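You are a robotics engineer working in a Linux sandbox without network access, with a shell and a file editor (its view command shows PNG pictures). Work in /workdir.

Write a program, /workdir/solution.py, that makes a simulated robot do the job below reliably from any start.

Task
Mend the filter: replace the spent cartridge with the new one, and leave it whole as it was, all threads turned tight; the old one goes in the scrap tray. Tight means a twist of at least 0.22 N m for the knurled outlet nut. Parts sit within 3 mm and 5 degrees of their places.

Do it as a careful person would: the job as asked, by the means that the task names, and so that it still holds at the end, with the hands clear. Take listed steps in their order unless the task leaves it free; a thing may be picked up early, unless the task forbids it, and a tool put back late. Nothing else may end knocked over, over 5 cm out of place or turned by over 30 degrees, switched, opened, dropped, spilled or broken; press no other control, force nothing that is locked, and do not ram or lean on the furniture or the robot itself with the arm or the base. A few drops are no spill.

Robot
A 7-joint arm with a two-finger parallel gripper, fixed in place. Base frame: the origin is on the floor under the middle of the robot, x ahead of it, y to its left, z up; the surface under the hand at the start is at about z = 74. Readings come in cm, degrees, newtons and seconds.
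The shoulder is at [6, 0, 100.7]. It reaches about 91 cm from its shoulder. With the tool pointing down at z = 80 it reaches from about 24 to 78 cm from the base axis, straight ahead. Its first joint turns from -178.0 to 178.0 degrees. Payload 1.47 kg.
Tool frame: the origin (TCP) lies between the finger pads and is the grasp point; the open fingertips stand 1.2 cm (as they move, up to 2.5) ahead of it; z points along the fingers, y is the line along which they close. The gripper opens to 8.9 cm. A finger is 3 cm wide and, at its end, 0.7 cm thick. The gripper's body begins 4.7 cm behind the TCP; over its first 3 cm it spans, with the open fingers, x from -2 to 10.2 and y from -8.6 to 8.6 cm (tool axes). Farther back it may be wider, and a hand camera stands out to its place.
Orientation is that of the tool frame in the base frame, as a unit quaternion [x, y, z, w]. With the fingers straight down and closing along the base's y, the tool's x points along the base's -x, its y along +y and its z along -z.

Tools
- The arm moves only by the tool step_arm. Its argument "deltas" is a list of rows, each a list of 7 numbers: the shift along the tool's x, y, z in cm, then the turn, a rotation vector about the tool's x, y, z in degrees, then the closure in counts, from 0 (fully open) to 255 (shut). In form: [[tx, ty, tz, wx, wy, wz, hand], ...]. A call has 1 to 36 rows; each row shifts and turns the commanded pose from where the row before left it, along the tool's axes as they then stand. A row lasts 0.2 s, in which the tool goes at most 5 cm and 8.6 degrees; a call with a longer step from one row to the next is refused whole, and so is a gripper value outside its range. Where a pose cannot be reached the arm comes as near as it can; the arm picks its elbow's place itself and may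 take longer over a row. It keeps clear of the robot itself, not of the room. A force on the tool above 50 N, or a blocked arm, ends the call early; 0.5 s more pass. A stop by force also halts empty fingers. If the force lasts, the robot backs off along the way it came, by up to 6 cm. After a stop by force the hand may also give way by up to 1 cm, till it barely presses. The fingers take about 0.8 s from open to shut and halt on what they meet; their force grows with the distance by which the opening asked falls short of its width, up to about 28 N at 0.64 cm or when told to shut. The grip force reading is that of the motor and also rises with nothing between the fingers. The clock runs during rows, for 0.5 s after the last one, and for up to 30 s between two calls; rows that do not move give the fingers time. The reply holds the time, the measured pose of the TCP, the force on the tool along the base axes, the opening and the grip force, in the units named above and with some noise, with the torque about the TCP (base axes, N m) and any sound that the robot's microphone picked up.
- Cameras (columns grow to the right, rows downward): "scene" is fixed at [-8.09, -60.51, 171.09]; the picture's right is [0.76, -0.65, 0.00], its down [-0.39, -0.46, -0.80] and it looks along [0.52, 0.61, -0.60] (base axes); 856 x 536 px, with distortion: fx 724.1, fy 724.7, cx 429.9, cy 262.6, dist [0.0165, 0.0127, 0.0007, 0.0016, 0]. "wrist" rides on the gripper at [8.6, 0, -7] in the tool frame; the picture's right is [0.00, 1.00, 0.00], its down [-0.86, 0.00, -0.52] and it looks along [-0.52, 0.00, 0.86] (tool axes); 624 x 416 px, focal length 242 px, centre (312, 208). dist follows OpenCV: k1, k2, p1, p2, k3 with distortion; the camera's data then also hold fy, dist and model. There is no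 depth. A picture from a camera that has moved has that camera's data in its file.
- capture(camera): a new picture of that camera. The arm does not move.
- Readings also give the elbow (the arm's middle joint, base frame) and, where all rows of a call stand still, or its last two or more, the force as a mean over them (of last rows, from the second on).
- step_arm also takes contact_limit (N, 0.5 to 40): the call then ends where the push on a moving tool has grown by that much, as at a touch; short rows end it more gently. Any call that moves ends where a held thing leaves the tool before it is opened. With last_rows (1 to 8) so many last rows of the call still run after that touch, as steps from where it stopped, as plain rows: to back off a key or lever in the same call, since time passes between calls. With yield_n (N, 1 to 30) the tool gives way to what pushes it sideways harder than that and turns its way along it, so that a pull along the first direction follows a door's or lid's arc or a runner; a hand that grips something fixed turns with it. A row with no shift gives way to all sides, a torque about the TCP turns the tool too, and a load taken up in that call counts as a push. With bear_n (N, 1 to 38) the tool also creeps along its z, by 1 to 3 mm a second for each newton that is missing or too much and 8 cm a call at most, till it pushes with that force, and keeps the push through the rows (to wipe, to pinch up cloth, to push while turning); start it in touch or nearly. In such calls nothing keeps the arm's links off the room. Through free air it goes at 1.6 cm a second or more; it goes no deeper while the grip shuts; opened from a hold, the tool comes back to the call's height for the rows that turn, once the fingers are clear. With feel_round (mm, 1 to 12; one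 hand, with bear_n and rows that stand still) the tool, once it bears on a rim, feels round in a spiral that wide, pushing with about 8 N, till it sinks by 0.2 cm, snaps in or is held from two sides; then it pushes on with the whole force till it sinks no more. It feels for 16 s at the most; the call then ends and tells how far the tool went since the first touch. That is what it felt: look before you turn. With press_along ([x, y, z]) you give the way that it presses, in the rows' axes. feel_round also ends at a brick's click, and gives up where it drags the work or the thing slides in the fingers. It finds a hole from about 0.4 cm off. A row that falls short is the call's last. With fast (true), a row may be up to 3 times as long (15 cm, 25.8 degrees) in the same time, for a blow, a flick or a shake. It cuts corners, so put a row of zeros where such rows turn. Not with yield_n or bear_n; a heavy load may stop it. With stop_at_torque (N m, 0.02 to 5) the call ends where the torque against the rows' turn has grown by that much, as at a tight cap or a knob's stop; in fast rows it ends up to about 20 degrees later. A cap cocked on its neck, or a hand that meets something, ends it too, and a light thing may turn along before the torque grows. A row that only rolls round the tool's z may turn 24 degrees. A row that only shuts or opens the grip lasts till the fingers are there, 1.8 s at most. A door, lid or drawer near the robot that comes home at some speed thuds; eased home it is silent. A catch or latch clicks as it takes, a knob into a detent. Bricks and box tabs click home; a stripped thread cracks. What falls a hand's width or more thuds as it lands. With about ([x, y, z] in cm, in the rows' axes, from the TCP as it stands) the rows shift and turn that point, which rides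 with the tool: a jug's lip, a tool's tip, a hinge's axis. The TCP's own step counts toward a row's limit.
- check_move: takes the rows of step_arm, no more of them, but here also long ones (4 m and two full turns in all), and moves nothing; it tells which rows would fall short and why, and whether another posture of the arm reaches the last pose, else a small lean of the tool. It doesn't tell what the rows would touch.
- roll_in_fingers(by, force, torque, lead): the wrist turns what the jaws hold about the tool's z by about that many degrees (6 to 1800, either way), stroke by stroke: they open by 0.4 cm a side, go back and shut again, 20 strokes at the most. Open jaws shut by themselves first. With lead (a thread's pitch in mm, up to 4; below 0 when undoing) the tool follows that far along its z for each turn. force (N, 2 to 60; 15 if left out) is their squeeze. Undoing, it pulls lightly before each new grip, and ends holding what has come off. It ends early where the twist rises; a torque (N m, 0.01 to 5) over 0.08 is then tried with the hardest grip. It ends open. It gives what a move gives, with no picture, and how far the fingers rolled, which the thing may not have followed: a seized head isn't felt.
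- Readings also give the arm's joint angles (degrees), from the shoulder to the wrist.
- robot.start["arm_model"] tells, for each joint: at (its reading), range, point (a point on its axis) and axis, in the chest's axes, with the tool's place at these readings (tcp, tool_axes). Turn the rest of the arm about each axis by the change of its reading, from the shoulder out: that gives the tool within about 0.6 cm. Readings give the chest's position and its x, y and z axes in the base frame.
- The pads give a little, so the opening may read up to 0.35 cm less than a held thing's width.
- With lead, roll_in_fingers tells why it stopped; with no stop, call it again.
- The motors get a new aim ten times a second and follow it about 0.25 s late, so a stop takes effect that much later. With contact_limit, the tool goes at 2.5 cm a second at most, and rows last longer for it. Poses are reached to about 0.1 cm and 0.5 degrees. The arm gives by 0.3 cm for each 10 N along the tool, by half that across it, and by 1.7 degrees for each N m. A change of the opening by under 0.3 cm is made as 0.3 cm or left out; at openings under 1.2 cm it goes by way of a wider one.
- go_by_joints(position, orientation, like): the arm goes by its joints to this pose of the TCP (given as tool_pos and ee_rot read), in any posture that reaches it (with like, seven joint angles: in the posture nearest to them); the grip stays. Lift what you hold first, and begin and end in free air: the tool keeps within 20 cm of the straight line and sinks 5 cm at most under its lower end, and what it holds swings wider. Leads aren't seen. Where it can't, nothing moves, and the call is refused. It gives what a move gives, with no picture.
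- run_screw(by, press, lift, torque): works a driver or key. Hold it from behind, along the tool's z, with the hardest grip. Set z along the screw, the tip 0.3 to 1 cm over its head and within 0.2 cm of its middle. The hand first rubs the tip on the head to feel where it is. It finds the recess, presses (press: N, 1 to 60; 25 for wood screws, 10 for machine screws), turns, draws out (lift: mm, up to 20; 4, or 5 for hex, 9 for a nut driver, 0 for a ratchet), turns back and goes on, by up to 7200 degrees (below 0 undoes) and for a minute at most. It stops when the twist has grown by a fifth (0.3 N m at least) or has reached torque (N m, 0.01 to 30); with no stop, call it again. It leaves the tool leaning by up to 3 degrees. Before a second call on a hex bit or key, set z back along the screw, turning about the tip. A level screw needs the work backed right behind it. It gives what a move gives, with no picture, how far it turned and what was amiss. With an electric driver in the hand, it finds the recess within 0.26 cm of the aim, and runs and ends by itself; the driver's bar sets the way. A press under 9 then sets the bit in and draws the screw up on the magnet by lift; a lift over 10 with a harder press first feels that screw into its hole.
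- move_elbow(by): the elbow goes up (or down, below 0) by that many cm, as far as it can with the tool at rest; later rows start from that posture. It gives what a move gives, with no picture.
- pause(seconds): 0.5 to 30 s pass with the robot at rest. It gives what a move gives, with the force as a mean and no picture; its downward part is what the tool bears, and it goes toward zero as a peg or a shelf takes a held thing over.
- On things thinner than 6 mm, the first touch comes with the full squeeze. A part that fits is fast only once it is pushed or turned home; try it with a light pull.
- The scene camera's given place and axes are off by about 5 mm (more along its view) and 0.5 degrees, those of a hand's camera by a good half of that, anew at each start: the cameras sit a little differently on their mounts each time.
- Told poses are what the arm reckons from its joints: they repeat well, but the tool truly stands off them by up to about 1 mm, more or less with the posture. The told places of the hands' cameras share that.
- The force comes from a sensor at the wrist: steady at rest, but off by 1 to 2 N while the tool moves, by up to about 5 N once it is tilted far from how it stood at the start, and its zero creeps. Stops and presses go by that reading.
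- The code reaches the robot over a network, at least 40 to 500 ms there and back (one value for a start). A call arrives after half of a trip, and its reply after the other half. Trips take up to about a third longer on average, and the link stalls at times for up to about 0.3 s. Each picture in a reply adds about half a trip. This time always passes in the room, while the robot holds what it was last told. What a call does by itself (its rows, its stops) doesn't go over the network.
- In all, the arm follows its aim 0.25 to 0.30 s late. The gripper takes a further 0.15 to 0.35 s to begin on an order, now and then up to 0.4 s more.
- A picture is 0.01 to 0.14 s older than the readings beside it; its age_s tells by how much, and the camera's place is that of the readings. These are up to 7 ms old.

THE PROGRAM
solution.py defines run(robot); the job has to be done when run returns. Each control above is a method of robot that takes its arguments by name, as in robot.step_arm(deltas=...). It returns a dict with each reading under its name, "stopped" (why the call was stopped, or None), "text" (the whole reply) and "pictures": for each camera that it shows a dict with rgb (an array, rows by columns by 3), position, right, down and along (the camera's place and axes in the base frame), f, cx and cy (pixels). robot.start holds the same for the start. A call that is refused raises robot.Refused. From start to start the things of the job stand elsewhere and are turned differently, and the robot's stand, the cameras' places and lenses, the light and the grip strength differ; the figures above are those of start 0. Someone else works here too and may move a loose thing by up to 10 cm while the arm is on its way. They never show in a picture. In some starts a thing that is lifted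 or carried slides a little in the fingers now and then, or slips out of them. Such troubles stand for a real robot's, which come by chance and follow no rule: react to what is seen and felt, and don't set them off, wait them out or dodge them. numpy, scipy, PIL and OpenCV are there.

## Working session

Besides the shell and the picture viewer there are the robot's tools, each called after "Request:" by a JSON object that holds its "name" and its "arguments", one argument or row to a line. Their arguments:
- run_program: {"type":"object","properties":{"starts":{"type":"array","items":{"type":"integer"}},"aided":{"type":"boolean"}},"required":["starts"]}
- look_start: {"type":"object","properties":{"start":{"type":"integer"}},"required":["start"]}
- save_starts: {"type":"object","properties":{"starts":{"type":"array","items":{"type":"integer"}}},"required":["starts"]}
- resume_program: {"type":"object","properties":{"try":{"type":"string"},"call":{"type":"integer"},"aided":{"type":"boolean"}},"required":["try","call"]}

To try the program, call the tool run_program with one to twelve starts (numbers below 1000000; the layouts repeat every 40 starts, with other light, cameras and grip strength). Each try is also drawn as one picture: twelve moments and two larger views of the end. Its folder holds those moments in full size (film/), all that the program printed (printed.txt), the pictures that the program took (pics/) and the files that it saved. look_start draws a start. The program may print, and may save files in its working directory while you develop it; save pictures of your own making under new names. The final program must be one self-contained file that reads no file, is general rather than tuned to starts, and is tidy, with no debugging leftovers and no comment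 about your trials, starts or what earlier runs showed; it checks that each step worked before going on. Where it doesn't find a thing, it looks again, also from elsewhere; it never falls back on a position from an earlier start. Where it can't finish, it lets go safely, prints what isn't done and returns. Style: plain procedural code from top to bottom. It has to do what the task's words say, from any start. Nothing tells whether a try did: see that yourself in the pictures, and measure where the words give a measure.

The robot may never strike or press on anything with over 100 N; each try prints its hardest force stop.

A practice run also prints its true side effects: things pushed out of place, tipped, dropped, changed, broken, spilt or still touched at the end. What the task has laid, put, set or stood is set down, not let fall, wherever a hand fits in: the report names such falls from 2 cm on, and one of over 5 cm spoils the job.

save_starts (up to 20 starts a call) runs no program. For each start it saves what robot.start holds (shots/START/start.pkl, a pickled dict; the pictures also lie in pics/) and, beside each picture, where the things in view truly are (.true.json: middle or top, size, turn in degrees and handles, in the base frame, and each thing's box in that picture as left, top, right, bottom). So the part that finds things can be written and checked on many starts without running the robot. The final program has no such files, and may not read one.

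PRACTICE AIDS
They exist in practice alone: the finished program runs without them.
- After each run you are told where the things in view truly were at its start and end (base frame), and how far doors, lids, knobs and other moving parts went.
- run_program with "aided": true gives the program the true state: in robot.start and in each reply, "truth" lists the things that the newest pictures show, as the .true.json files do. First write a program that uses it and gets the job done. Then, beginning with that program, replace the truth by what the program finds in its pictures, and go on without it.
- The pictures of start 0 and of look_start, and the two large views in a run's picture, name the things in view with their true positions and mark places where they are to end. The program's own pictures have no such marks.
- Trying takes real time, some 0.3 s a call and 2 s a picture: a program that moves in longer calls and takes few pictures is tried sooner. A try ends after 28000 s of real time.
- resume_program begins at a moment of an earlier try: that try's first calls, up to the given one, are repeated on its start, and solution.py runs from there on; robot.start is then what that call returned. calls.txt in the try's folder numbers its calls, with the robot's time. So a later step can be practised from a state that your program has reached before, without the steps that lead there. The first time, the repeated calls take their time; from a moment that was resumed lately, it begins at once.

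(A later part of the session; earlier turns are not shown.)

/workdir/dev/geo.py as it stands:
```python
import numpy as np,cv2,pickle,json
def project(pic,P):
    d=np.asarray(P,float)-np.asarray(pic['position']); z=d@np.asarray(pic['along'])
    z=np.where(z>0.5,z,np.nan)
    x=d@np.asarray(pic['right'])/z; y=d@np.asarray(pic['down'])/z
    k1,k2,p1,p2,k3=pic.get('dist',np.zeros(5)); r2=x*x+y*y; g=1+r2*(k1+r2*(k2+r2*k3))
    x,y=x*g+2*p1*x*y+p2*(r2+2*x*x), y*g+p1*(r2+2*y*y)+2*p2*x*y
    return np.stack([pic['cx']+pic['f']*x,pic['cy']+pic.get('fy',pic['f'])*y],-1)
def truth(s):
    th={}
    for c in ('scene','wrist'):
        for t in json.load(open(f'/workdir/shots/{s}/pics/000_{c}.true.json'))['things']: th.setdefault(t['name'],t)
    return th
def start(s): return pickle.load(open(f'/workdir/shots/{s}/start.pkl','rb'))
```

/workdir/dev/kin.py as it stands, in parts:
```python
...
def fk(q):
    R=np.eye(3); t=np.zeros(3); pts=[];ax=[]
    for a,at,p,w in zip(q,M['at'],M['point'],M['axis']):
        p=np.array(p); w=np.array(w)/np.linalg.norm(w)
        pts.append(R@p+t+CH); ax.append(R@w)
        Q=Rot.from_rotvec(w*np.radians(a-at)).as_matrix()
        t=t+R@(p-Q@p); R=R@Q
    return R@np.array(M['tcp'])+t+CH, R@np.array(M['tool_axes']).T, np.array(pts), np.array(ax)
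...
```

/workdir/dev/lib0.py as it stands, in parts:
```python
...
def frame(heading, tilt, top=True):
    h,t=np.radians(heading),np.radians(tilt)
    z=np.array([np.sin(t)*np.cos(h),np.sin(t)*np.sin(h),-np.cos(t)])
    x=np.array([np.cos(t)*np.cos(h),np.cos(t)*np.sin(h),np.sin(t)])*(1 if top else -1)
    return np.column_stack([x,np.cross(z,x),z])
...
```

```bash
cd /workdir/runs; tail -22 011_start34/log.txt | cut -c1-330 | head -14; echo; awk '/> screw_nut_on/{p=1} p' 011_start0/log.txt | cut -c1-290 | head -48
```

```text
  298.4  free_spot housing 47.00 False -> [56.91 28.01 74.  ]
  298.4  > set_down [56.91 28.01 74.  ] 28.82 47.00
  302.4   move pose[56.26 27.71 98.55] h29 l47 2.00  -> [57.24 26.17 99.04] F[ 10.6 -15.1   5.6] M1.13 gap5.48/17 J[ 17   0  10 137   0  -5   1] 
  303.9   move pose[56.26 27.71 98.55] h29 l47 2.00  -> [54.81 29.89 96.67] F[-16.   20.6   2.6] M-1.62 gap5.48/17 J[ 21   2   8 138 -12  -5  10] stopped in row 1: the arm was blocked; the commanded pose is now the measured one
  303.9   !! set_down Mishap('the arm met something on its way')
  303.9 > recover the arm met something on its way
  304.9  move pose[54.81 29.89 98.55] h31 l46 1.50  -> [57.42 27.76 96.91] F[ 7.6  3.5 -4.9] M0.12 gap5.48/16 J[ 10   3  21 134  15  -1 -15] 
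  304.9  free_spot housing 45.56 False -> [56.91 28.01 74.  ]
  304.9  > set_down [56.91 28.01 74.  ] 28.82 45.56
  306.1   move pose[56.32 27.74 98.55] h29 l46 2.00  -> [56.76 24.7  98.18] F[-4.8 10.5  2.8] M-0.85 gap5.39/17 J[ 12  -1  13 138  -1  -2   1] 
  307.6   move pose[56.32 27.74 98.55] h29 l46 2.00  -> [57.69 26.04 99.2 ] F[ 19.5 -26.3   6. ] M2.02 gap5.48/17 J[ 14   0  13 135  -1  -1   1] stopped in row 2: the arm was blocked; the commanded pose is now the measured one
  307.6   !! set_down Mishap('the arm met something on its way')
  307.6  free_spot housing 45.44 False -> [56.91 28.01 74.  ]
  307.6  > set_down [56.91 28.01 74.  ] 28.82 45.44

  892.5  > screw_nut_on 
  897.5   move pose[66.1  19.08 91.13] h18 l0 0.10 3  -> [66.1  18.98 91.66] F[ 0.5 -0.1 -0.8] M-0.01 gap3.19/17 J[  6  35  16  78 -10  69   6] stopped in row 21: the force on the tool changed by as much as was asked; the commanded pose now lies on the row's line, as far along as the tool 
  897.5   > turn_nut_down 
  962.5    roll  {'by': 900, 'force': 15, 'torque': 0.33, 'lead': 1.5} -> [65.99 18.97 91.34] F[ 0.3  0.  -1.1] M-0.01 gap4.80/0 J[12 34  8 78 -5 68  4] 
 1027.7    roll  {'by': 900, 'force': 15, 'torque': 0.33, 'lead': 1.5} -> [65.97 18.98 90.96] F[ 0.6 -0.1 -1.2] M-0.01 gap4.80/0 J[13 34  7 79 -5 67  3] 
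 1067.0    roll  {'by': 900, 'force': 15, 'torque': 0.33, 'lead': 1.5} -> [65.92 18.97 90.91] F[ 0.6 -0.2 -1. ] M-0.01 gap4.85/0 J[14 34  5 79 -3 67 13] the twist at the wrist rose to the torque asked for
 1068.8    set_gap 5.00  -> [65.9  18.98 90.9 ] F[ 0.7 -0.1 -1. ] M-0.01 gap5.11/0 J[14 34  5 79 -3 67 13] 
 1070.3    move pose[65.92 18.97 94.15] h6 l0 1.50  -> [65.9  18.97 94.15] F[ 0.6  0.1 -1.4] M0.00 gap5.11/0 J[14 33  5 76 -3 71 13] 
 1072.4    move pose[54.48 15.34 97.  ] h6 l0  -> [54.45 15.31 96.97] F[ 0.9  0.5 -1. ] M0.00 gap5.11/0 J[ 12   7   5 108  -1  65  12] 
 1074.2    go_home   -> [ 49.85  13.89 101.96] F[ 0.8  0.1 -1. ] M0.00 gap5.11/0 J[ 17 -23   0 142   0  31   0] 
 1074.2 put_on_rod  -> False
 1074.2 > put_on_rod outlet nut
 1074.2  > locate outlet nut
 1076.5   set_gap 8.90  -> [ 49.87  13.89 101.97] F[ 0.3  0.3 -0.9] M-0.02 gap8.88/0 J[ 17 -23   0 142   0  31   0] 
 1078.8   move pose[65.37 18.83 94.19] h18 l47 3.00  -> [65.46 18.9  94.16] F[ 0.2  0.6 -0.9] M-0.05 gap8.88/0 J[ 18  14   0 129  -1 -10   1] 
 1078.8   see_upright view58 outlet nut [66.08 19.06 89.45] 0.40 0.60 -> fit[66.07 19.05 89.21] ax[0. 0. 1.] s0.83 sup0.83 hue0.96
 1078.8 put_on_rod  -> True
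 1078.8 > tighten 
 1082.2  set_gap 5.00  -> [65.42 18.81 94.13] F[ 0.4  0.2 -0.9] M-0.01 gap4.99/0 J[ 18  14   0 129  -1 -10   1] 
 1084.7  move pose[66.08 19.06 94.15] h18 l0 3.00  -> [66.13 18.99 94.1 ] F[ 0.4  0.1 -1.3] M0.00 gap4.99/0 J[17 33  0 75  0 71  0] 
 1087.4  move pose[66.08 19.06 90.8 ] h18 l0 0.40 5  -> [66.11 19.03 90.8 ] F[ 0.5 -0.5 -1.4] M0.00 gap4.99/0 J[17 34  0 79  0 66  0] 
 1089.7  set_gap 2.20  -> [66.16 18.99 90.83] F[ 1.8 -0.2 -0.5] M-0.13 gap3.41/28 J[17 34  0 79  0 67  0] 
 1096.1  set_gap 5.00  -> [66.16 18.95 90.83] F[ 0.4  0.  -1.2] M-0.01 gap5.04/0 J[18 34 -1 79  1 67 10] 
 1097.6  move pose[66.16 18.95 94.15] h7 l-0 1.50  -> [66.11 18.97 94.15] F[ 0.3 -0.3 -1.6] M-0.01 gap5.04/0 J[18 33 -1 75  1 72 10] 
 1097.6  nut_twist  -> -0.38
 1097.6 tighten  -> False
 1097.6 > tighten 
 1099.3  set_gap 5.00  -> [66.11 18.97 94.14] F[ 0.3 -0.2 -1.3] M-0.01 gap5.04/0 J[18 33 -1 75  1 72 10] 
 1100.7  move pose[66.08 19.06 94.15] h18 l0 3.00  -> [66.02 19.08 94.15] F[ 0.7  0.1 -1.2] M0.00 gap5.04/0 J[17 33  1 75  0 72  0] 
 1103.4  move pose[66.08 19.06 90.8 ] h18 l0 0.40 5  -> [66.03 19.06 90.79] F[ 0.4 -0.1 -1.2] M0.00 gap5.04/0 J[17 34  1 79  0 67  0] 
 1104.5  move pose[66.13 19.05 90.8 ] h18 l0  -> [66.03 19.06 90.82] F[ 0.4 -0.2 -1.1] M0.00 gap5.04/0 J[17 34  1 79  0 67  0] 
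 1105.7  move pose[66.17 19.05 90.8 ] h18 l0  -> [66.11 19.14 90.85] F[ 0.5  0.1 -1.1] M0.00 gap5.04/0 J[17 34  1 79  0 67  0] 
 1106.8  move pose[66.15 18.98 90.8 ] h18 l0  -> [66.1  18.98 90.82] F[ 0.5 -0.1 -1.3] M-0.01 gap5.04/0 J[17 34  1 79  0 67  0] 
 1107.9  move pose[66.13 19.04 90.8 ] h18 l0  -> [66.1  19.12 90.84] F[ 0.6 -0.2 -1.5] M-0.01 gap5.04/0 J[17 34  1 79  0 67  0] 
 1110.2  set_gap 2.20  -> [66.14 19.01 90.84] F[ 1.6 -2.9 -0.9] M-0.16 gap3.41/28 J[17 34  1 79 -1 67  0] 
 1116.0  set_gap 5.00  -> [66.15 18.98 90.83] F[ 0.6  0.2 -1.2] M-0.01 gap5.04/0 J[18 34 -1 79  0 66 10] 
 1117.6  move pose[66.14 18.98 94.15] h6 l0 1.50  -> [66.11 18.99 94.15] F[ 0.3  0.1 -1.3] M-0.01 gap5.04/0 J[18 33 -1 75  0 71 10] 
 1117.6  nut_twist  -> -0.25
 1117.6 tighten  -> False
 1117.6 > tighten 
 1119.3  set_gap 5.00  -> [66.12 18.99 94.16] F[ 0.3  0.  -1.3] M0.00 gap5.04/0 J[18 33 -1 75  0 71 10] 
 1120.6  move pose[66.08 19.06 94.15] h18 l0 3.00  -> [66.07 19.09 94.1 ] F[ 0.6 -0.1 -1.1] M-0.01 gap5.04/0 J[17 33  1 75  0 72  0] 
 1123.4  move pose[66.08 19.06 90.8 ] h18 l0 0.40 5  -> [66.08 19.06 90.82] F[ 0.6 -0.2 -1.1] M0.00 gap5.04/0 J[17 34  1 79  0 67  0] 
 1125.5  set_gap 2.20  -> [66.1  19.   90.87] F[ 1.4 -1.8 -0.8] M0.02 gap3.41/28 J[17 34  1 79  0 67  0] 
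 1131.7  set_gap 5.00  -> [66.14 18.98 90.87] F[ 0.2  0.2 -1.2] M-0.01 gap5.04/0 J[18 35 -1 78  0 67 10] 
 1133.2  move pose[66.14 18.98 94.15] h7 l-0 1.50  -> [66.14 18.98 94.07] F[ 0.6  0.2 -1.5] M-0.01 gap5.04/0 J[18 34 -1 75  0 72 10] 
 1133.2  nut_twist  -> -0.19
 1133.2 tighten  -> False
```

```bash
cd /workdir/runs; awk '/> put_on_rod new/{p=1} p' 011_start11/log.txt | awk '/> centre_over_rod/{q=1} q' | sed 's/stopped in row \([0-9]*\): the force on the tool changed.*/STOP\1/; s/ax\[0. 0. 1.\] //; s/ gap[^ ]* / /' | cut -c1-170 | head -50; grep -n "screw\|roll_in" 011_start0/calls.txt | cut -c1-150
```

```text
  560.6  > centre_over_rod 
  562.8   move pose[ 63.14 -36.47  93.55] h-33 l47 2.00  -> [ 63.22 -36.43  93.54] F[-0.4  0.3 -0.3] M0.01 J[-28  23  -1 115  22  -6 -20] 
  562.8   see_upright view39 new cartridge [ 63.79 -36.8   92.14] 0.60 -> fit[ 63.86 -36.71  92.14] s0.74 sup0.74 hue0.81
  562.8   see_upright view39 new cartridge [ 63.79 -36.8   92.14] 0.60 0.50 -> fit[ 63.84 -36.71  91.98] s0.91 sup0.91 hue0.81
  562.8   see_held  -> (view39, 0.10)
  562.8   see_upright view39 rod's end [ 63.71 -36.83  89.15] 0.25 -> fit[ 63.7  -36.84  89.15] s0.90 sup0.98 hue0.45
  564.1   move pose[ 63.01 -36.56  93.55] h-33 l47  -> [ 63.01 -36.54  93.54] F[-0.2  0.7 -0.4] M-0.04 J[-29  23   0 115  22  -6 -20] 
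  565.0   move pose[ 63.06 -36.57  93.55] h-33 l47  -> [ 63.13 -36.5   93.54] F[-0.3  0.7 -0.7] M-0.02 J[-29  23   0 115  22  -6 -20] 
  565.8   move pose[ 63.   -36.61  93.55] h-33 l47  -> [ 63.03 -36.52  93.53] F[-0.2  0.7 -0.4] M-0.04 J[-29  23   0 115  22  -6 -20] 
  566.6   move pose[ 63.03 -36.64  93.55] h-33 l47  -> [ 63.04 -36.51  93.53] F[-0.3  0.5 -0.5] M-0.02 J[-29  23   0 115  22  -6 -20] 
  566.6  centre_over_rod  -> True
  566.6  > thread_on new cartridge
  570.7   move pose[ 63.03 -36.64  91.58] h-33 l47 0.12 4  -> [ 63.09 -36.57  91.61] F[-0.1  0.5 -0.6] M-0.02 J[-32  26   3 115  22  -8 -20] 
  576.7   move pose[ 63.03 -36.64  83.58] h-33 l47 0.30 4  -> [ 63.08 -36.61  83.64] F[ 0.   0.4 -0.6] M-0.01 J[-38  36  10 115  18 -19 -20] 
  581.3   move pose[ 63.03 -36.64  81.14] h-33 l47 0.10 4  -> [ 63.12 -36.63  82.14] F[-0.1  0.4  0.5] M-0.01 J[-39  39  11 114  17 -21 -20] STOP20
  582.1   move pose[ 63.03 -36.64  82.14] h-33 l47  -> [ 63.12 -36.63  82.14] F[0.  0.5 0.2] M-0.03 J[-39  39  11 114  17 -21 -20] 
  583.7   move pose[ 63.03 -36.64  81.21] h-33 l47 0.10 4  -> [ 63.1  -36.62  82.14] F[0.2 0.2 0.5] M-0.01 J[-39  39  11 114  17 -21 -20] STOP5
  584.6   move pose[ 63.03 -36.64  82.12] h-33 l47  -> [ 63.1  -36.62  82.14] F[0.1 0.3 0.1] M-0.02 J[-39  39  11 114  17 -21 -20] 
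  586.1   move pose[ 63.03 -36.64  81.19] h-33 l47 0.10 4  -> [ 63.1  -36.62  82.14] F[-0.3  0.4  0.5] M-0.01 J[-39  39  11 114  17 -21 -20] STOP5
  586.9   move pose[ 63.03 -36.64  82.1 ] h-33 l47  -> [ 63.1  -36.62  82.14] F[-0.2  0.5  0.1] M-0.03 J[-39  39  11 114  17 -21 -20] 
  588.5   move pose[ 63.03 -36.64  81.17] h-33 l47 0.10 4  -> [ 63.11 -36.62  82.14] F[-0.4  0.5  0.5] M-0.02 J[-39  39  11 114  17 -21 -20] STOP5
  589.3   move pose[ 63.03 -36.64  82.08] h-33 l47  -> [ 63.11 -36.62  82.14] F[-0.4  0.5  0.2] M-0.02 J[-39  39  11 114  17 -21 -20] 
  590.9   move pose[ 63.03 -36.64  81.15] h-33 l47 0.10 4  -> [ 63.09 -36.62  82.14] F[-0.6  0.4  0.8] M-0.01 J[-39  39  11 114  17 -21 -20] STOP5
  591.8   move pose[ 63.03 -36.64  82.06] h-33 l47  -> [ 63.1  -36.62  82.14] F[-0.4  0.5  0.1] M-0.02 J[-39  39  10 114  17 -21 -20] 
  593.6   move pose[ 63.03 -36.64  81.13] h-33 l47 0.10 4  -> [ 63.11 -36.62  82.14] F[-0.6  0.5  0.4] M0.00 J[-39  39  11 114  17 -21 -19] STOP6
  594.4   move pose[ 63.03 -36.64  82.04] h-33 l47  -> [ 63.11 -36.62  82.14] F[-0.6  0.5  0. ] M0.00 J[-39  39  10 114  17 -21 -19] 
  596.0   move pose[ 63.03 -36.64  81.11] h-33 l47 0.10 4  -> [ 63.09 -36.62  82.14] F[-0.5  0.2  0.8] M0.00 J[-39  39  10 114  17 -21 -19] STOP5
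  596.9   move pose[ 63.03 -36.64  82.02] h-33 l47  -> [ 63.1  -36.62  82.14] F[-0.4  0.3  0.1] M0.00 J[-39  39  10 114  17 -21 -19] 
  598.7   move pose[ 63.03 -36.64  81.09] h-33 l47 0.10 4  -> [ 63.11 -36.62  82.14] F[-0.4  0.3  0.4] M0.00 J[-39  39  10 114  17 -21 -19] STOP6
  599.5   move pose[ 63.03 -36.64  82.  ] h-33 l47  -> [ 63.12 -36.62  82.14] F[-0.4  0.5  0. ] M-0.01 J[-39  39  10 114  17 -21 -19] 
  601.1   move pose[ 63.03 -36.64  81.07] h-33 l47 0.10 4  -> [ 63.1  -36.61  82.14] F[-0.2  0.7  0.3] M-0.04 J[-39  39  10 114  17 -21 -19] STOP5
  602.0   move pose[ 63.03 -36.64  81.98] h-33 l47  -> [ 63.1  -36.61  82.14] F[-0.5  0.6 -0.1] M-0.02 J[-39  39  10 114  17 -21 -19] 
  603.8   move pose[ 63.03 -36.64  81.05] h-33 l47 0.10 4  -> [ 63.11 -36.62  82.14] F[-0.2  0.6  0.3] M-0.03 J[-39  39  10 114  17 -21 -19] STOP6
  604.6   move pose[ 63.03 -36.64  81.96] h-33 l47  -> [ 63.11 -36.62  82.14] F[-0.4  0.5  0. ] M-0.01 J[-39  39  10 114  17 -21 -19] 
  606.2   move pose[ 63.03 -36.64  81.03] h-33 l47 0.10 4  -> [ 63.1  -36.61  82.14] F[-0.4  0.5  0.4] M-0.01 J[-39  39  10 114  16 -21 -19] STOP5
  607.1   move pose[ 63.03 -36.64  81.94] h-33 l47  -> [ 63.1  -36.61  82.14] F[-0.5  0.6 -0.2] M-0.02 J[-39  39  10 114  17 -21 -19] 
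  608.9   move pose[ 63.03 -36.64  81.01] h-33 l47 0.10 4  -> [ 63.11 -36.62  82.14] F[-0.3  0.2  0.4] M0.01 J[-39  39  10 114  16 -21 -19] STOP6
  609.7   move pose[ 63.03 -36.64  81.92] h-33 l47  -> [ 63.11 -36.62  82.14] F[-0.5  0.5  0. ] M-0.01 J[-39  39  10 114  16 -21 -19] 
  611.4   move pose[ 63.03 -36.64  80.99] h-33 l47 0.10 4  -> [ 63.1  -36.61  82.14] F[-0.3  0.5  0.6] M-0.02 J[-39  39  10 114  16 -21 -19] STOP5
  612.2   move pose[ 63.03 -36.64  81.9 ] h-33 l47  -> [ 63.1  -36.62  82.14] F[-0.5  0.4  0.1] M0.00 J[-39  39  10 114  16 -21 -19] 
  614.0   move pose[ 63.03 -36.64  80.97] h-33 l47 0.10 4  -> [ 63.11 -36.62  82.14] F[-0.3  0.5  0.3] M-0.02 J[-39  39  10 114  16 -21 -19] STOP6
  614.8   move pose[ 63.03 -36.64  81.88] h-33 l47  -> [ 63.11 -36.62  82.14] F[-0.3  0.6  0.1] M-0.03 J[-39  39  10 114  16 -21 -19] 
  616.4   move pose[ 63.03 -36.64  80.95] h-33 l47 0.10 4  -> [ 63.1  -36.62  82.14] F[-0.1  0.4  0.7] M-0.02 J[-39  39  10 114  16 -21 -19] STOP5
  616.4   !! thread_on Mishap('the new cartridge does not go down the rod')
  616.4 > recover the new cartridge does not go down the rod
  618.7  move pose[ 63.03 -36.64  93.55] h-33 l47 1.50  -> [ 63.07 -36.62  93.88] F[-0.3  0.6 -0.9] M-0.02 J[-30  23   0 115  20  -5 -18] 
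  618.7  free_spot new cartridge 47.00 False -> [ 65.71 -24.83  74.  ]
  618.7  > set_down [ 65.71 -24.83  74.  ] -22.58 47.00
  620.9   move pose[ 65.04 -24.66  93.55] h-23 l47 2.00  -> [ 65.08 -24.53  93.84] F[-0.2  0.5 -0.6] M-0.02 J[-22  17   3 124  19  -9 -17] 
  621.8   move pose[ 65.04 -24.66  93.55] h-23 l47 2.00  -> [ 65.09 -24.69  93.54] F[ 0.   0.4 -0.6] M-0.03 J[-22  17   3 124  19  -9 -17] 
28:28 127.8 s roll_in_fingers
29:29 192.2 s roll_in_fingers
30:30 253.4 s roll_in_fingers
332:332 962.5 s roll_in_fingers
333:333 1027.7 s roll_in_fingers
334:334 1067.0 s roll_in_fingers
```

```bash
cd /workdir/runs; cat > ../dev/lg.sh <<'E'
#!/bin/bash
# lg.sh run from to : compact log
awk -v a=$2 -v b=$3 '$1>=a && $1<=b' /workdir/runs/$1/log.txt | sed 's/stopped in row \([0-9]*\): the force on the tool changed.*/STOP\1/; s/ax\[0. 0. 1.\] //; s/  */ /g; s/\[ /[/g; s/ \]/]/g' | cut -c1-${4:-170}
E
chmod +x ../dev/lg.sh; for r in 011_start0 011_start11; do echo $r; ../dev/lg.sh $r 0 2000 | awk '/> (thread_on|set_down|draw_off|pick_up)/{printf "\n%s %s %s: ",$1,$3,$4; last=""} /STOP/{match($0,/-> \[[^]]*\]/); s=substr($0,RSTART+4,RLENGTH-5); n=split(s,a," "); if(a[3]!=last) printf "%s ",a[3]; last=a[3]} /see_upright.* 0.60 0.50/{match($0,/\[[^]]*\] 0.60/); n=split(substr($0,RSTART+1,RLENGTH-7),a," "); match($0,/fit\[[^]]*\]/); split(substr($0,RSTART+4,RLENGTH-5),b," "); printf "(held %.2f %.2f %.2f %s) ",b[1]-a[1],b[2]-a[2],b[3]-a[3],$(NF-2)} /!!/{printf "!! "}'; echo; done
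```

```text
011_start0
(held -0.07 0.07 0.02 s0.65) 
264.1 set_down [62.08: (held 0.01 0.09 -0.05 s0.58) 76.86 
303.0 draw_off housing: (held -0.07 0.03 -0.06 s0.88) 
322.6 set_down [58.08: (held -0.03 0.11 -0.04 s0.82) 82.07 
354.9 draw_off pleated: (held -0.04 0.09 0.00 s0.84) 
371.7 set_down [54.08: (held 0.06 -0.02 -0.06 s0.85) 76.91 
403.5 draw_off mineral: (held -0.04 0.04 0.00 s0.83) 
417.5 set_down [50.08: (held 0.03 0.00 -0.01 s0.84) 77.04 
450.5 draw_off mesh: (held 0.01 0.09 -0.08 s0.86) 
469.9 set_down [52.08: (held 0.05 -0.11 -0.24 s0.88) 76.93 
509.6 draw_off spent: (held -0.07 0.07 -0.02 s0.82) 
532.4 set_down [70.43: (held -0.08 0.04 0.04 s0.86) 77.63 
571.5 pick_up new: (held -0.01 0.05 0.07 s0.88) 
600.9 thread_on new: 81.81 
633.3 pick_up mesh: (held 0.00 0.06 -0.06 s0.86) 
659.5 thread_on mesh: 85.21 
687.4 pick_up mineral: (held 0.00 0.06 0.00 s0.83) 
714.0 thread_on mineral: 90.18 90.17 90.18 87.02 86.4 
760.7 pick_up pleated: (held 0.00 0.13 -0.03 s0.86) 
784.7 thread_on pleated: 88.7 
809.6 pick_up housing: (held 0.02 0.07 -0.04 s0.88) 
836.4 thread_on housing: 85.81 
866.6 pick_up outlet: (held -0.17 -0.01 -0.17 s0.61) 91.66 
011_start11
(held -0.23 0.38 0.29 s0.62) 
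250.1 set_down [49.71: (held 0.14 0.19 0.01 s0.53) 76.95 
282.2 draw_off housing: (held 0.11 0.05 0.09 s0.87) 
298.1 set_down [69.71: (held 0.02 0.02 0.09 s0.81) 81.98 
329.7 draw_off pleated: (held 0.10 0.03 0.12 s0.79) 
344.4 set_down [53.71: (held 0.05 0.04 0.13 s0.80) 76.9 
372.9 draw_off mineral: (held 0.10 0.06 0.14 s0.80) 
385.7 set_down [37.71: !! 
397.4 pick_up mineral: 
413.1 set_down [39.71: 76.89 
443.1 draw_off mesh: (held 0.08 0.03 0.04 s0.79) 
456.5 set_down [35.71: (held -0.07 0.05 -0.04 s0.86) 76.89 
488.1 draw_off spent: (held 0.07 0.03 0.11 s0.86) 
507.3 set_down [46.94: (held -0.02 0.00 0.13 s0.87) 77.6 
545.3 pick_up new: (held 0.05 0.09 -0.16 s0.91) 
566.6 thread_on new: 82.14 !! 
618.7 set_down [65.71: (held -0.01 -0.04 -0.20 s0.93) 77.51 
642.9 pick_up new: (held 0.00 -0.01 0.20 s0.90) 
662.5 thread_on new: 81.8 
691.3 pick_up mesh: (held 0.10 -0.05 0.08 s0.85) 
715.8 thread_on mesh: 85.16 
741.5 pick_up mineral: (held 0.02 0.06 0.11 s0.83) 
761.1 thread_on mineral: 86.6 
784.7 pick_up pleated: (held 0.01 0.05 0.08 s0.74) 
803.7 thread_on pleated: 90.32 90.29 90.32 90.33 90.31 90.32 90.29 90.3 90.32 90.33 90.32 90.31 90.32 !! 
846.3 set_down [59.71: (held -0.06 0.09 0.06 s0.86) 77.13 
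870.6 pick_up pleated: (held 0.05 0.01 0.10 s0.79) 
891.6 thread_on pleated: 88.67 
914.8 pick_up housing: (held -0.08 0.11 -0.36 s0.84) 
938.4 thread_on housing: 91.97 87.62 87.76 87.64 86.4 !! 
989.6 set_down [63.71: (held 0.00 -0.40 -0.34 s0.82) 82.49 
1015.6 pick_up housing: !! 
1042.3 pick_up housing: 
1061.0 set_down [55.71: 77. 
1087.8 pick_up housing: 
1108.4 set_down [63.71: 82.23 
1131.5 pick_up housing: (held 0.06 0.07 0.08 s0.89) 
1154.2 thread_on housing: 85.94 
1181.3 pick_up outlet: (held 0.07 0.04 0.05 s0.63) 91.58 
```

```bash
cd /workdir/dev
cat > k2.py <<'E'
from kin import *
SH=np.array([6,0,100.7])
def swing(q):
    _,_,pts,_=fk(q); W=pts[5]; E=pts[3]; u=(W-SH)/np.linalg.norm(W-SH); up=np.array([0,0,1.])-u*u[2]; up/=np.linalg.norm(up); e=E-SH
    return np.degrees(np.arctan2(e@np.cross(up,u),e@up))
def iks(p,R,psi,q0):
    def f(q):
        P,Q,_,_=fk(q); return np.r_[P-p,Rot.from_matrix(Q@R.T).as_rotvec()*30,0.2*(swing(q)-psi)]
    r=least_squares(f,q0,bounds=np.array(M['range']).T); return r.x,np.linalg.norm(r.fun)
def sv(q):
    P,Q,pts,ax=fk(q); J=np.r_[np.cross(ax,P-pts).T/30,ax.T]; return np.linalg.svd(J)[1][-1]
if __name__=='__main__':
  for psi in (0,20,35,50):
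    q,e=iks(np.array([58,0,102.]),frame(0,30),psi,np.array([70,25,-70,135,-40,30,40.])); print('psi',psi,'home',np.round(q),round(e,2))
    for r,z,t in ((48,77,47),(48,94,47),(48,99,47),(60,82,47),(60,94,47),(60,99,47),(68,99,47),(76,77,47),(62,91,0),(68,94,0),(48,77,0),(48,77,-30),(48,83,75),(46,103,38)):
        qq=q
        for s in (0.3,0.6,1): qq,e=iks(np.array([58+(r+6-58)*s,0,102+(z-102)*s]),frame(0,30+(t-30)*s),psi,qq)
        print('   ',(r,z,t),np.round(qq).astype(int),'e%.1f sv %.3f'%(e,sv(qq)),end='\n' )
E
python3 k2.py
```

```text
psi 0 home [  0. -11.  -0. 132.  -0.  29.   0.] 0.0
    (48, 77, 47) [  0  31   0 153   0 -51   0] e0.0 sv 0.318
    (48, 94, 47) [  0 -10   0 158   0 -16   0] e0.0 sv 0.084
    (48, 99, 47) [  0 -18   0 155   0  -4   0] e0.0 sv 0.137
    (60, 82, 47) [  0  30   0 133   0 -29   0] e0.0 sv 0.238
    (60, 94, 47) [  0  10   0 134   0 -11   0] e0.0 sv 0.077
    (60, 99, 47) [  0   4   0 132   0  -3   0] e0.0 sv 0.051
    (68, 99, 47) [  0  18   0 114   0   2   0] e0.0 sv 0.148
    (76, 77, 47) [  0  57   0  90   0 -13   0] e0.0 sv 0.274
    (62, 91, 0) [ 0 32  0 82  0 66  0] e0.0 sv 0.297
    (68, 94, 0) [ 0 48  0 51  0 81  0] e0.0 sv 0.152
    (48, 77, 0) [  0  21   0 126   0  33   0] e0.0 sv 0.392
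    (48, 77, -30) [ 0 41  0 91  0 78  0] e0.0 sv 0.337
    (48, 83, 75) [  0  47   0 151   0 -92   0] e0.0 sv 0.408
    (46, 103, 38) [  0 -26   0 148   0  20   0] e0.0 sv 0.305
psi 20 home [ 119.   21. -122.  130.   32.   34.  -23.] 0.0
    (48, 77, 47) [  55   27  -49  139  163   25 -144] e0.0 sv 0.288
    (48, 94, 47) [ 121   20 -112  143  109    8  -90] e0.0 sv 0.122
    (48, 99, 47) [ 138   24 -130  147   78    9  -61] e0.0 sv 0.140
    (60, 82, 47) [  41   33  -38  115  140   13 -121] e0.0 sv 0.201
    (60, 94, 47) [ 63  23 -59 121  96   9 -78] e0.0 sv 0.135
    (60, 99, 47) [ 76  20 -74 124  75  11 -59] e0.0 sv 0.156
    (68, 99, 47) [ 46  27 -47 107  65  13 -48] e0.0 sv 0.189
    (76, 77, 47) [ 22  61 -23  76 102   6 -81] e0.0 sv 0.120
    (62, 91, 0) [ 24  36 -34  82  21  68 -12] e0.0 sv 0.285
    (68, 94, 0) [ 12  50 -25  50  19  83  -7] e0.0 sv 0.149
    (48, 77, 0) [ 44  29 -44 125  33  38 -24] e0.0 sv 0.398
    (48, 77, -30) [ 22  45 -29  91  18  80 -12] e0.0 sv 0.330
    (48, 83, 75) [  60   21  -59  156  175   62 -159] e2.0 sv 0.267
    (46, 103, 38) [ 147   31 -147  146   37   26  -27] e0.0 sv 0.317
psi 35 home [ 104.   33. -112.  128.   50.   43.  -35.] 0.0
    (48, 77, 47) [  72   40  -63  141  154   31 -122] e0.0 sv 0.341
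    (48, 94, 47) [ 112   35 -106  146  106   21  -80] e0.0 sv 0.201
    (48, 99, 47) [ 121   36 -118  146   88   22  -65] e0.0 sv 0.214
    (60, 82, 47) [  58   44  -56  119  132   22 -101] e0.0 sv 0.250
    (60, 94, 47) [ 74  35 -75 122 101  22 -74] e0.0 sv 0.215
    (60, 99, 47) [ 81  33 -85 123  87  23 -63] e0.0 sv 0.235
    (68, 99, 47) [ 59  37 -66 106  81  24 -55] e0.0 sv 0.251
    (76, 77, 47) [ 31  66 -39  78 109  15 -75] e0.0 sv 0.172
    (62, 91, 0) [ 36  44 -53  81  35  73 -20] e0.0 sv 0.279
    (68, 94, 0) [ 18  54 -43  49  33  86 -12] e0.0 sv 0.147
    (48, 77, 0) [ 59  41 -61 123  51  48 -35] e0.0 sv 0.402
    (48, 77, -30) [ 35  52 -46  90  31  85 -21] e0.0 sv 0.328
    (48, 83, 75) [  77   35  -71  155  175   60 -144] e2.5 sv 0.278
    (46, 103, 38) [ 128   39 -132  144   56   35  -40] e0.0 sv 0.355
psi 50 home [  96.   45. -110.  126.   63.   53.  -42.] 0.0
    (48, 77, 47) [  81   54  -69  143  150   38 -104] e0.0 sv 0.355
    (48, 94, 47) [ 107   49 -104  147  107   34  -74] e0.0 sv 0.278
    (48, 99, 47) [ 112   50 -113  146   94   36  -64] e0.0 sv 0.293
    (60, 82, 47) [ 67  56 -68 121 130  32 -88] e0.0 sv 0.301
    (60, 94, 47) [ 78  49 -84 124 105  34 -70] e0.0 sv 0.292
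    (60, 99, 47) [ 82  47 -91 123  95  36 -62] e0.0 sv 0.308
    (68, 99, 47) [ 64  49 -79 105  91  36 -56] e0.0 sv 0.310
    (76, 77, 47) [ 39  73 -53  79 115  24 -69] e0.0 sv 0.224
    (62, 91, 0) [ 42  53 -68  79  49  80 -26] e0.0 sv 0.286
    (68, 94, 0) [ 23  60 -59  48  47  90 -16] e0.0 sv 0.147
    (48, 77, 0) [ 66  54 -72 121  64  58 -42] e0.0 sv 0.419
    (48, 77, -30) [ 42  62 -60  88  43  91 -28] e0.0 sv 0.336
    (48, 83, 75) [  86   49  -75  155  175   58 -128] e3.0 sv 0.334
    (46, 103, 38) [ 115   50 -125  142   69   47  -47] e0.0 sv 0.399
```

```bash
cd /workdir && ls src dev runs && cat src/a_head.py src/c_arm.py
```

```text
dev:
build.sh
col.py
common.py
debug.py
e1.py
e2.py
e3.py
e4.py
e5.py
e6.py
e7.py
geo.py
k2.py
kin.py
lg.sh
lib0.py
ls_fallen.py
mont.py
prof.py
t1.py
t2.py
t3.py
t4.py
t5.py
t6.py
vt.py

runs:
002_start1
004_start7
005_start7
006_start7
007_start7
008_start0
008_start1
008_start12
008_start17
008_start18
008_start2
008_start27
008_start29
008_start3
008_start6
008_start7
008_start9
009_start1
009_start17
009_start2
009_start27
009_start6
009_start7
010_start0
010_start11
010_start14
010_start15
010_start25
010_start34
010_start42
010_start59
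011_start0
011_start11
011_start34

src:
a_head.py
b_vision.py
c_arm.py
d_plan.py
e_find.py
f_handle.py
g_run.py
"""Mend the shower filter: take it apart, swap the cartridge and build it up again.

Lengths are in cm, angles in degrees and forces in N, all in the robot's base frame.
"""
from types import SimpleNamespace

import cv2
import numpy as np
from scipy.ndimage import map_coordinates
from scipy.optimize import least_squares
from scipy.spatial.transform import Rotation

UP = np.array([0.0, 0.0, 1.0])
COMPASS = np.array([[np.cos(a), np.sin(a), 0.0] for a in np.arange(16) * np.pi / 8])
SHOULDER = np.array([6.0, 0.0])
CAMERA = np.array([8.6, 0.0, -7.0])  # in the tool frame
TABLE = 74.0
TRAY_FLOOR = TABLE + 0.4
PLATE_TOP = TABLE + 0.6
ROD_TIP = TABLE + 15.15
TIGHT = 0.33  # N m
LEAN = 47.0  # with the fingers leaning so, the hand camera looks straight down on what they hold


def describe(name, radius, height, seat, tone, light, walls=None, rims=None, two_way=True):
    """A round part: its walls (radius, from, to) and rims (radius, level) count from its middle.

    seat is the height of its foot over the table in the whole filter. tone is its hue against
    the table's, as log(R/G) and log(B/G), and light the range of its log brightness likewise.
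    """
    half = height / 2
    return SimpleNamespace(name=name, radius=radius, height=height, seat=TABLE + seat,
                           tone=np.array(tone), light=light, two_way=two_way,
                           walls=walls or [(radius, -half, half)],
                           rims=[(0.66, half), (0.66, -half)] if rims is None else rims,
                           centre=None, axis=UP, on_rod=False, level=True)


NUT = describe("outlet nut", 1.7, 2.3, 14.1, (0.16, 0.10), (-0.9, 0.7), two_way=False,
               walls=[(1.7, -1.15, 0.2), (0.95, 0.25, 1.15)], rims=[(0.55, 1.15), (0.55, -1.15)])
HOUSING = describe("housing", 2.75, 10.2, 3.9, (-0.06, 0.06), (-0.7, -0.08), two_way=False,
                   walls=[(2.75, -5.1, 4.9)], rims=[])
PLEATED = describe("pleated ring", 2.04, 1.7, 11.7, (-0.19, 0.50), (-1.4, 0.3))
MINERAL = describe("mineral ring", 2.04, 2.2, 9.5, (0.57, -0.38), (-1.2, 0.3))
MESH = describe("mesh ring", 2.04, 1.3, 8.2, (0.17, 0.09), (-1.1, 0.5))
SPENT = describe("spent cartridge", 2.04, 3.6, 4.6, (0.30, -0.14), (-1.5, 0.3))
NEW = describe("new cartridge", 2.04, 3.6, 4.6, (0.16, 0.11), (-2.5, 0.7))
ROD_END = describe("rod's end", 0.39, 0.02, 15.13, (0.16, 0.10), (-3.0, -0.4), rims=[])
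PARTS = [NUT, HOUSING, PLEATED, MINERAL, MESH, SPENT, NEW]

arm = SimpleNamespace()    # the robot, its last reply and what it was last told
bench = SimpleNamespace()  # what has been found on the table


class Stuck(Exception):
    """The job cannot go on."""


class Mishap(Exception):
    """A step went wrong; the part has to be looked for and the step done again."""


def level(angle):
    """The horizontal unit vector of a heading."""
    return np.array([np.cos(np.radians(angle)), np.sin(np.radians(angle)), 0.0])


def heading_of(vector):
    return np.degrees(np.arctan2(vector[1], vector[0]))


def outward(point):
    """The heading from the shoulder to a point."""
    return heading_of(point[:2] - SHOULDER)


def at_height(point, z):
    return np.array([point[0], point[1], z], float)


def apart(a, b):
    """The horizontal distance between points."""
    return np.linalg.norm(np.asarray(a)[..., :2] - np.asarray(b)[..., :2], axis=-1)


def lean_of(axis):
    """The angle between an axis and the vertical."""
    return np.degrees(np.arccos(np.clip(axis[2], -1, 1)))


# ---------------------------------------------------------------- the arm

def pose(point, heading, lean):
    """A pose of the tool: its fingers lean from straight down toward a heading, camera side up."""
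    ahead, sin, cos = level(heading), np.sin(np.radians(lean)), np.cos(np.radians(lean))
    x, z = cos * ahead + sin * UP, sin * ahead - cos * UP
    return SimpleNamespace(point=np.array(point, float), heading=heading, lean=lean,
                           turn=np.column_stack([x, np.cross(z, x), z]))


def shifted(start, shift):
    return SimpleNamespace(**{**vars(start), "point": start.point + shift})


def raised(start, z):
    return shifted(start, UP * (z - start.point[2]))


def way(start, goal, step):
    """The poses on the way from one pose to another, in steps that a row can take."""
    swing = abs(goal.heading - start.heading) + abs(goal.lean - start.lean)
    count = max(1, int(np.ceil(max(np.linalg.norm(goal.point - start.point) / step, swing / 7))))
    return [pose(*(a + (b - a) * share for a, b in ((start.point, goal.point), (start.heading, goal.heading),
                                                    (start.lean, goal.lean))))
            for share in np.arange(1, count + 1) / count]


def rows_through(poses):
    """The rows that lead from the commanded pose through these poses."""
    return [[*(a.turn.T @ (b.point - a.point)).tolist(),
             *Rotation.from_matrix(a.turn.T @ b.turn).as_rotvec(degrees=True).tolist(), arm.closure]
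            for a, b in zip([arm.aim] + poses, poses)]


def tool_point():
    return np.array(arm.reply["tool_pos"], float)


def tool_turn():
    return Rotation.from_quat(arm.reply["ee_rot"]).as_matrix()


def force():
    return np.array(arm.reply["force"], float)


def twist_off(goal):
    """The angle between the tool as it stands and a pose."""
    return np.degrees(Rotation.from_matrix(tool_turn().T @ goal.turn).magnitude())


def take_up_pose():
    """Take the measured pose for the commanded one."""
    turn = tool_turn()
    heading = heading_of(turn[:, 1]) + 90
    heading = arm.aim.heading + (heading - arm.aim.heading + 180) % 360 - 180
    arm.aim = pose(tool_point(), heading, np.degrees(np.arcsin(turn[2, 0])))
    arm.aim.turn = turn


def send(rows, **options):
    """Run rows; gives why they were stopped, if they were. A lost part is a mishap."""
    arm.reply = arm.robot.step_arm(deltas=rows, **options)
    return arm.reply["stopped"]


def check_hold():
    if arm.held and arm.reply["finger_force"] < 5:
        part, arm.held = arm.held, None
        part.centre = at_height(tool_point(), TABLE)
        raise Mishap(f"the {part.name} slipped out")


def move(goal, step=3.0, touch=None):
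    """Go straight to a pose; with touch, end where the push grows by that much. True if it got there."""
    poses = way(arm.aim, goal, step)
    options = {"contact_limit": touch} if touch else {}
    for first in range(0, len(poses), 36):
        leg = poses[first:first + 36]
        stopped = send(rows_through(leg), **options)
        if stopped and "on the row" in stopped:
            arm.aim = min(way(arm.aim, leg[-1], 0.02), key=lambda p: np.linalg.norm(p.point - tool_point()))
        elif stopped:
            take_up_pose()
        else:
            arm.aim = leg[-1]
        check_hold()
        if stopped:
            return False
    return True


def go(goal, step=3.0):
    """Go to a pose through free air and make sure that the tool is there."""
    for _ in range(3):
        if not move(goal, step):
            raise Mishap("the arm met something on its way")
        if np.linalg.norm(tool_point() - goal.point) < 0.25 and twist_off(goal) < 1.0:
            return
        take_up_pose()
    raise Mishap("the arm cannot take the pose")


def settle(point):
    """Bring the tool finely over a point."""
    for _ in range(4):
        miss = at_height(point - tool_point(), 0)
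        if np.linalg.norm(miss) < 0.04:
            break
        move(shifted(arm.aim, 0.8 * miss))


def reachable(poses):
    """Whether the arm can go through these poses from where it is."""
    stops = [p for a, b in zip([arm.aim] + poses, poses) for p in way(a, b, 100)[::-6][::-1]]
    try:
        return "every row is in reach" in arm.robot.check_move(deltas=rows_through(stops))["text"]
    except arm.robot.Refused:
        return False


def set_gap(gap):
    """Open or shut the fingers to a gap and wait till they are there."""
    arm.closure = int(round(np.interp(gap, [0, 1.18, 2.59, 4.66, 6.81, 8.88], [255, 220, 180, 120, 60, 0])))
    send([[0, 0, 0, 0, 0, 0, arm.closure]] * 4)


def fingertips(gap):
    """How far the fingertips stand ahead of the TCP at a gap."""
    return np.sqrt(5.5 ** 2 - (gap / 2 - 0.9) ** 2) - 3.0


def go_home():
    """Take an open posture, high over the table between the robot and the filter."""
    heading = outward(bench.rod)
    home = pose(at_height(SHOULDER, TABLE + 28) + 46 * level(heading), heading, 30)
    arm.reply = arm.robot.go_by_joints(position=home.point.tolist(), like=[heading, -20, 0, 140, 0, 30, 0],
                                       orientation=Rotation.from_matrix(home.turn).as_quat().tolist())
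    arm.aim = home
    check_hold()


def travel_height(part):
    """The TCP's height at which the fingers, and a part in them, pass over the filter."""
    return ROD_TIP + (9.4 if part is HOUSING else 5.0 if NUT.on_rod else 4.4)


def rise():
    """Go straight up to the height for travel."""
    if arm.aim.point[2] < travel_height(arm.held):
        move(raised(arm.aim, travel_height(arm.held)), 1.5)


def straighten():
    """Start from the open posture again if the arm has wound itself up."""
    joints = np.abs(arm.reply["joint angles"])
    if joints[2] > 65 or joints[4] > 110 or joints[6] > 100 or twist_off(arm.aim) > 1.5:
        rise()
        move(shifted(raised(arm.aim, TABLE + 28), -level(outward(arm.aim.point)) * max(
            0, apart(arm.aim.point, SHOULDER) - 52)))
        go_home()


def photo(camera="wrist"):
    picture = arm.robot.capture(camera=camera)["pictures"][camera]
    return prepare(picture, tool_turn() @ arm.camera_error if camera == "wrist" else 0.0)


def look_from(point, z, lean=LEAN):
    """A picture with the hand camera at a height over a point."""
    reach = np.clip(apart(point, SHOULDER), 40, 82)
    goal = pose(at_height(SHOULDER, z) + reach * level(outward(point)), outward(point), lean)
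    rise()
    go(shifted(goal, -goal.turn @ CAMERA))
    return photo()
```

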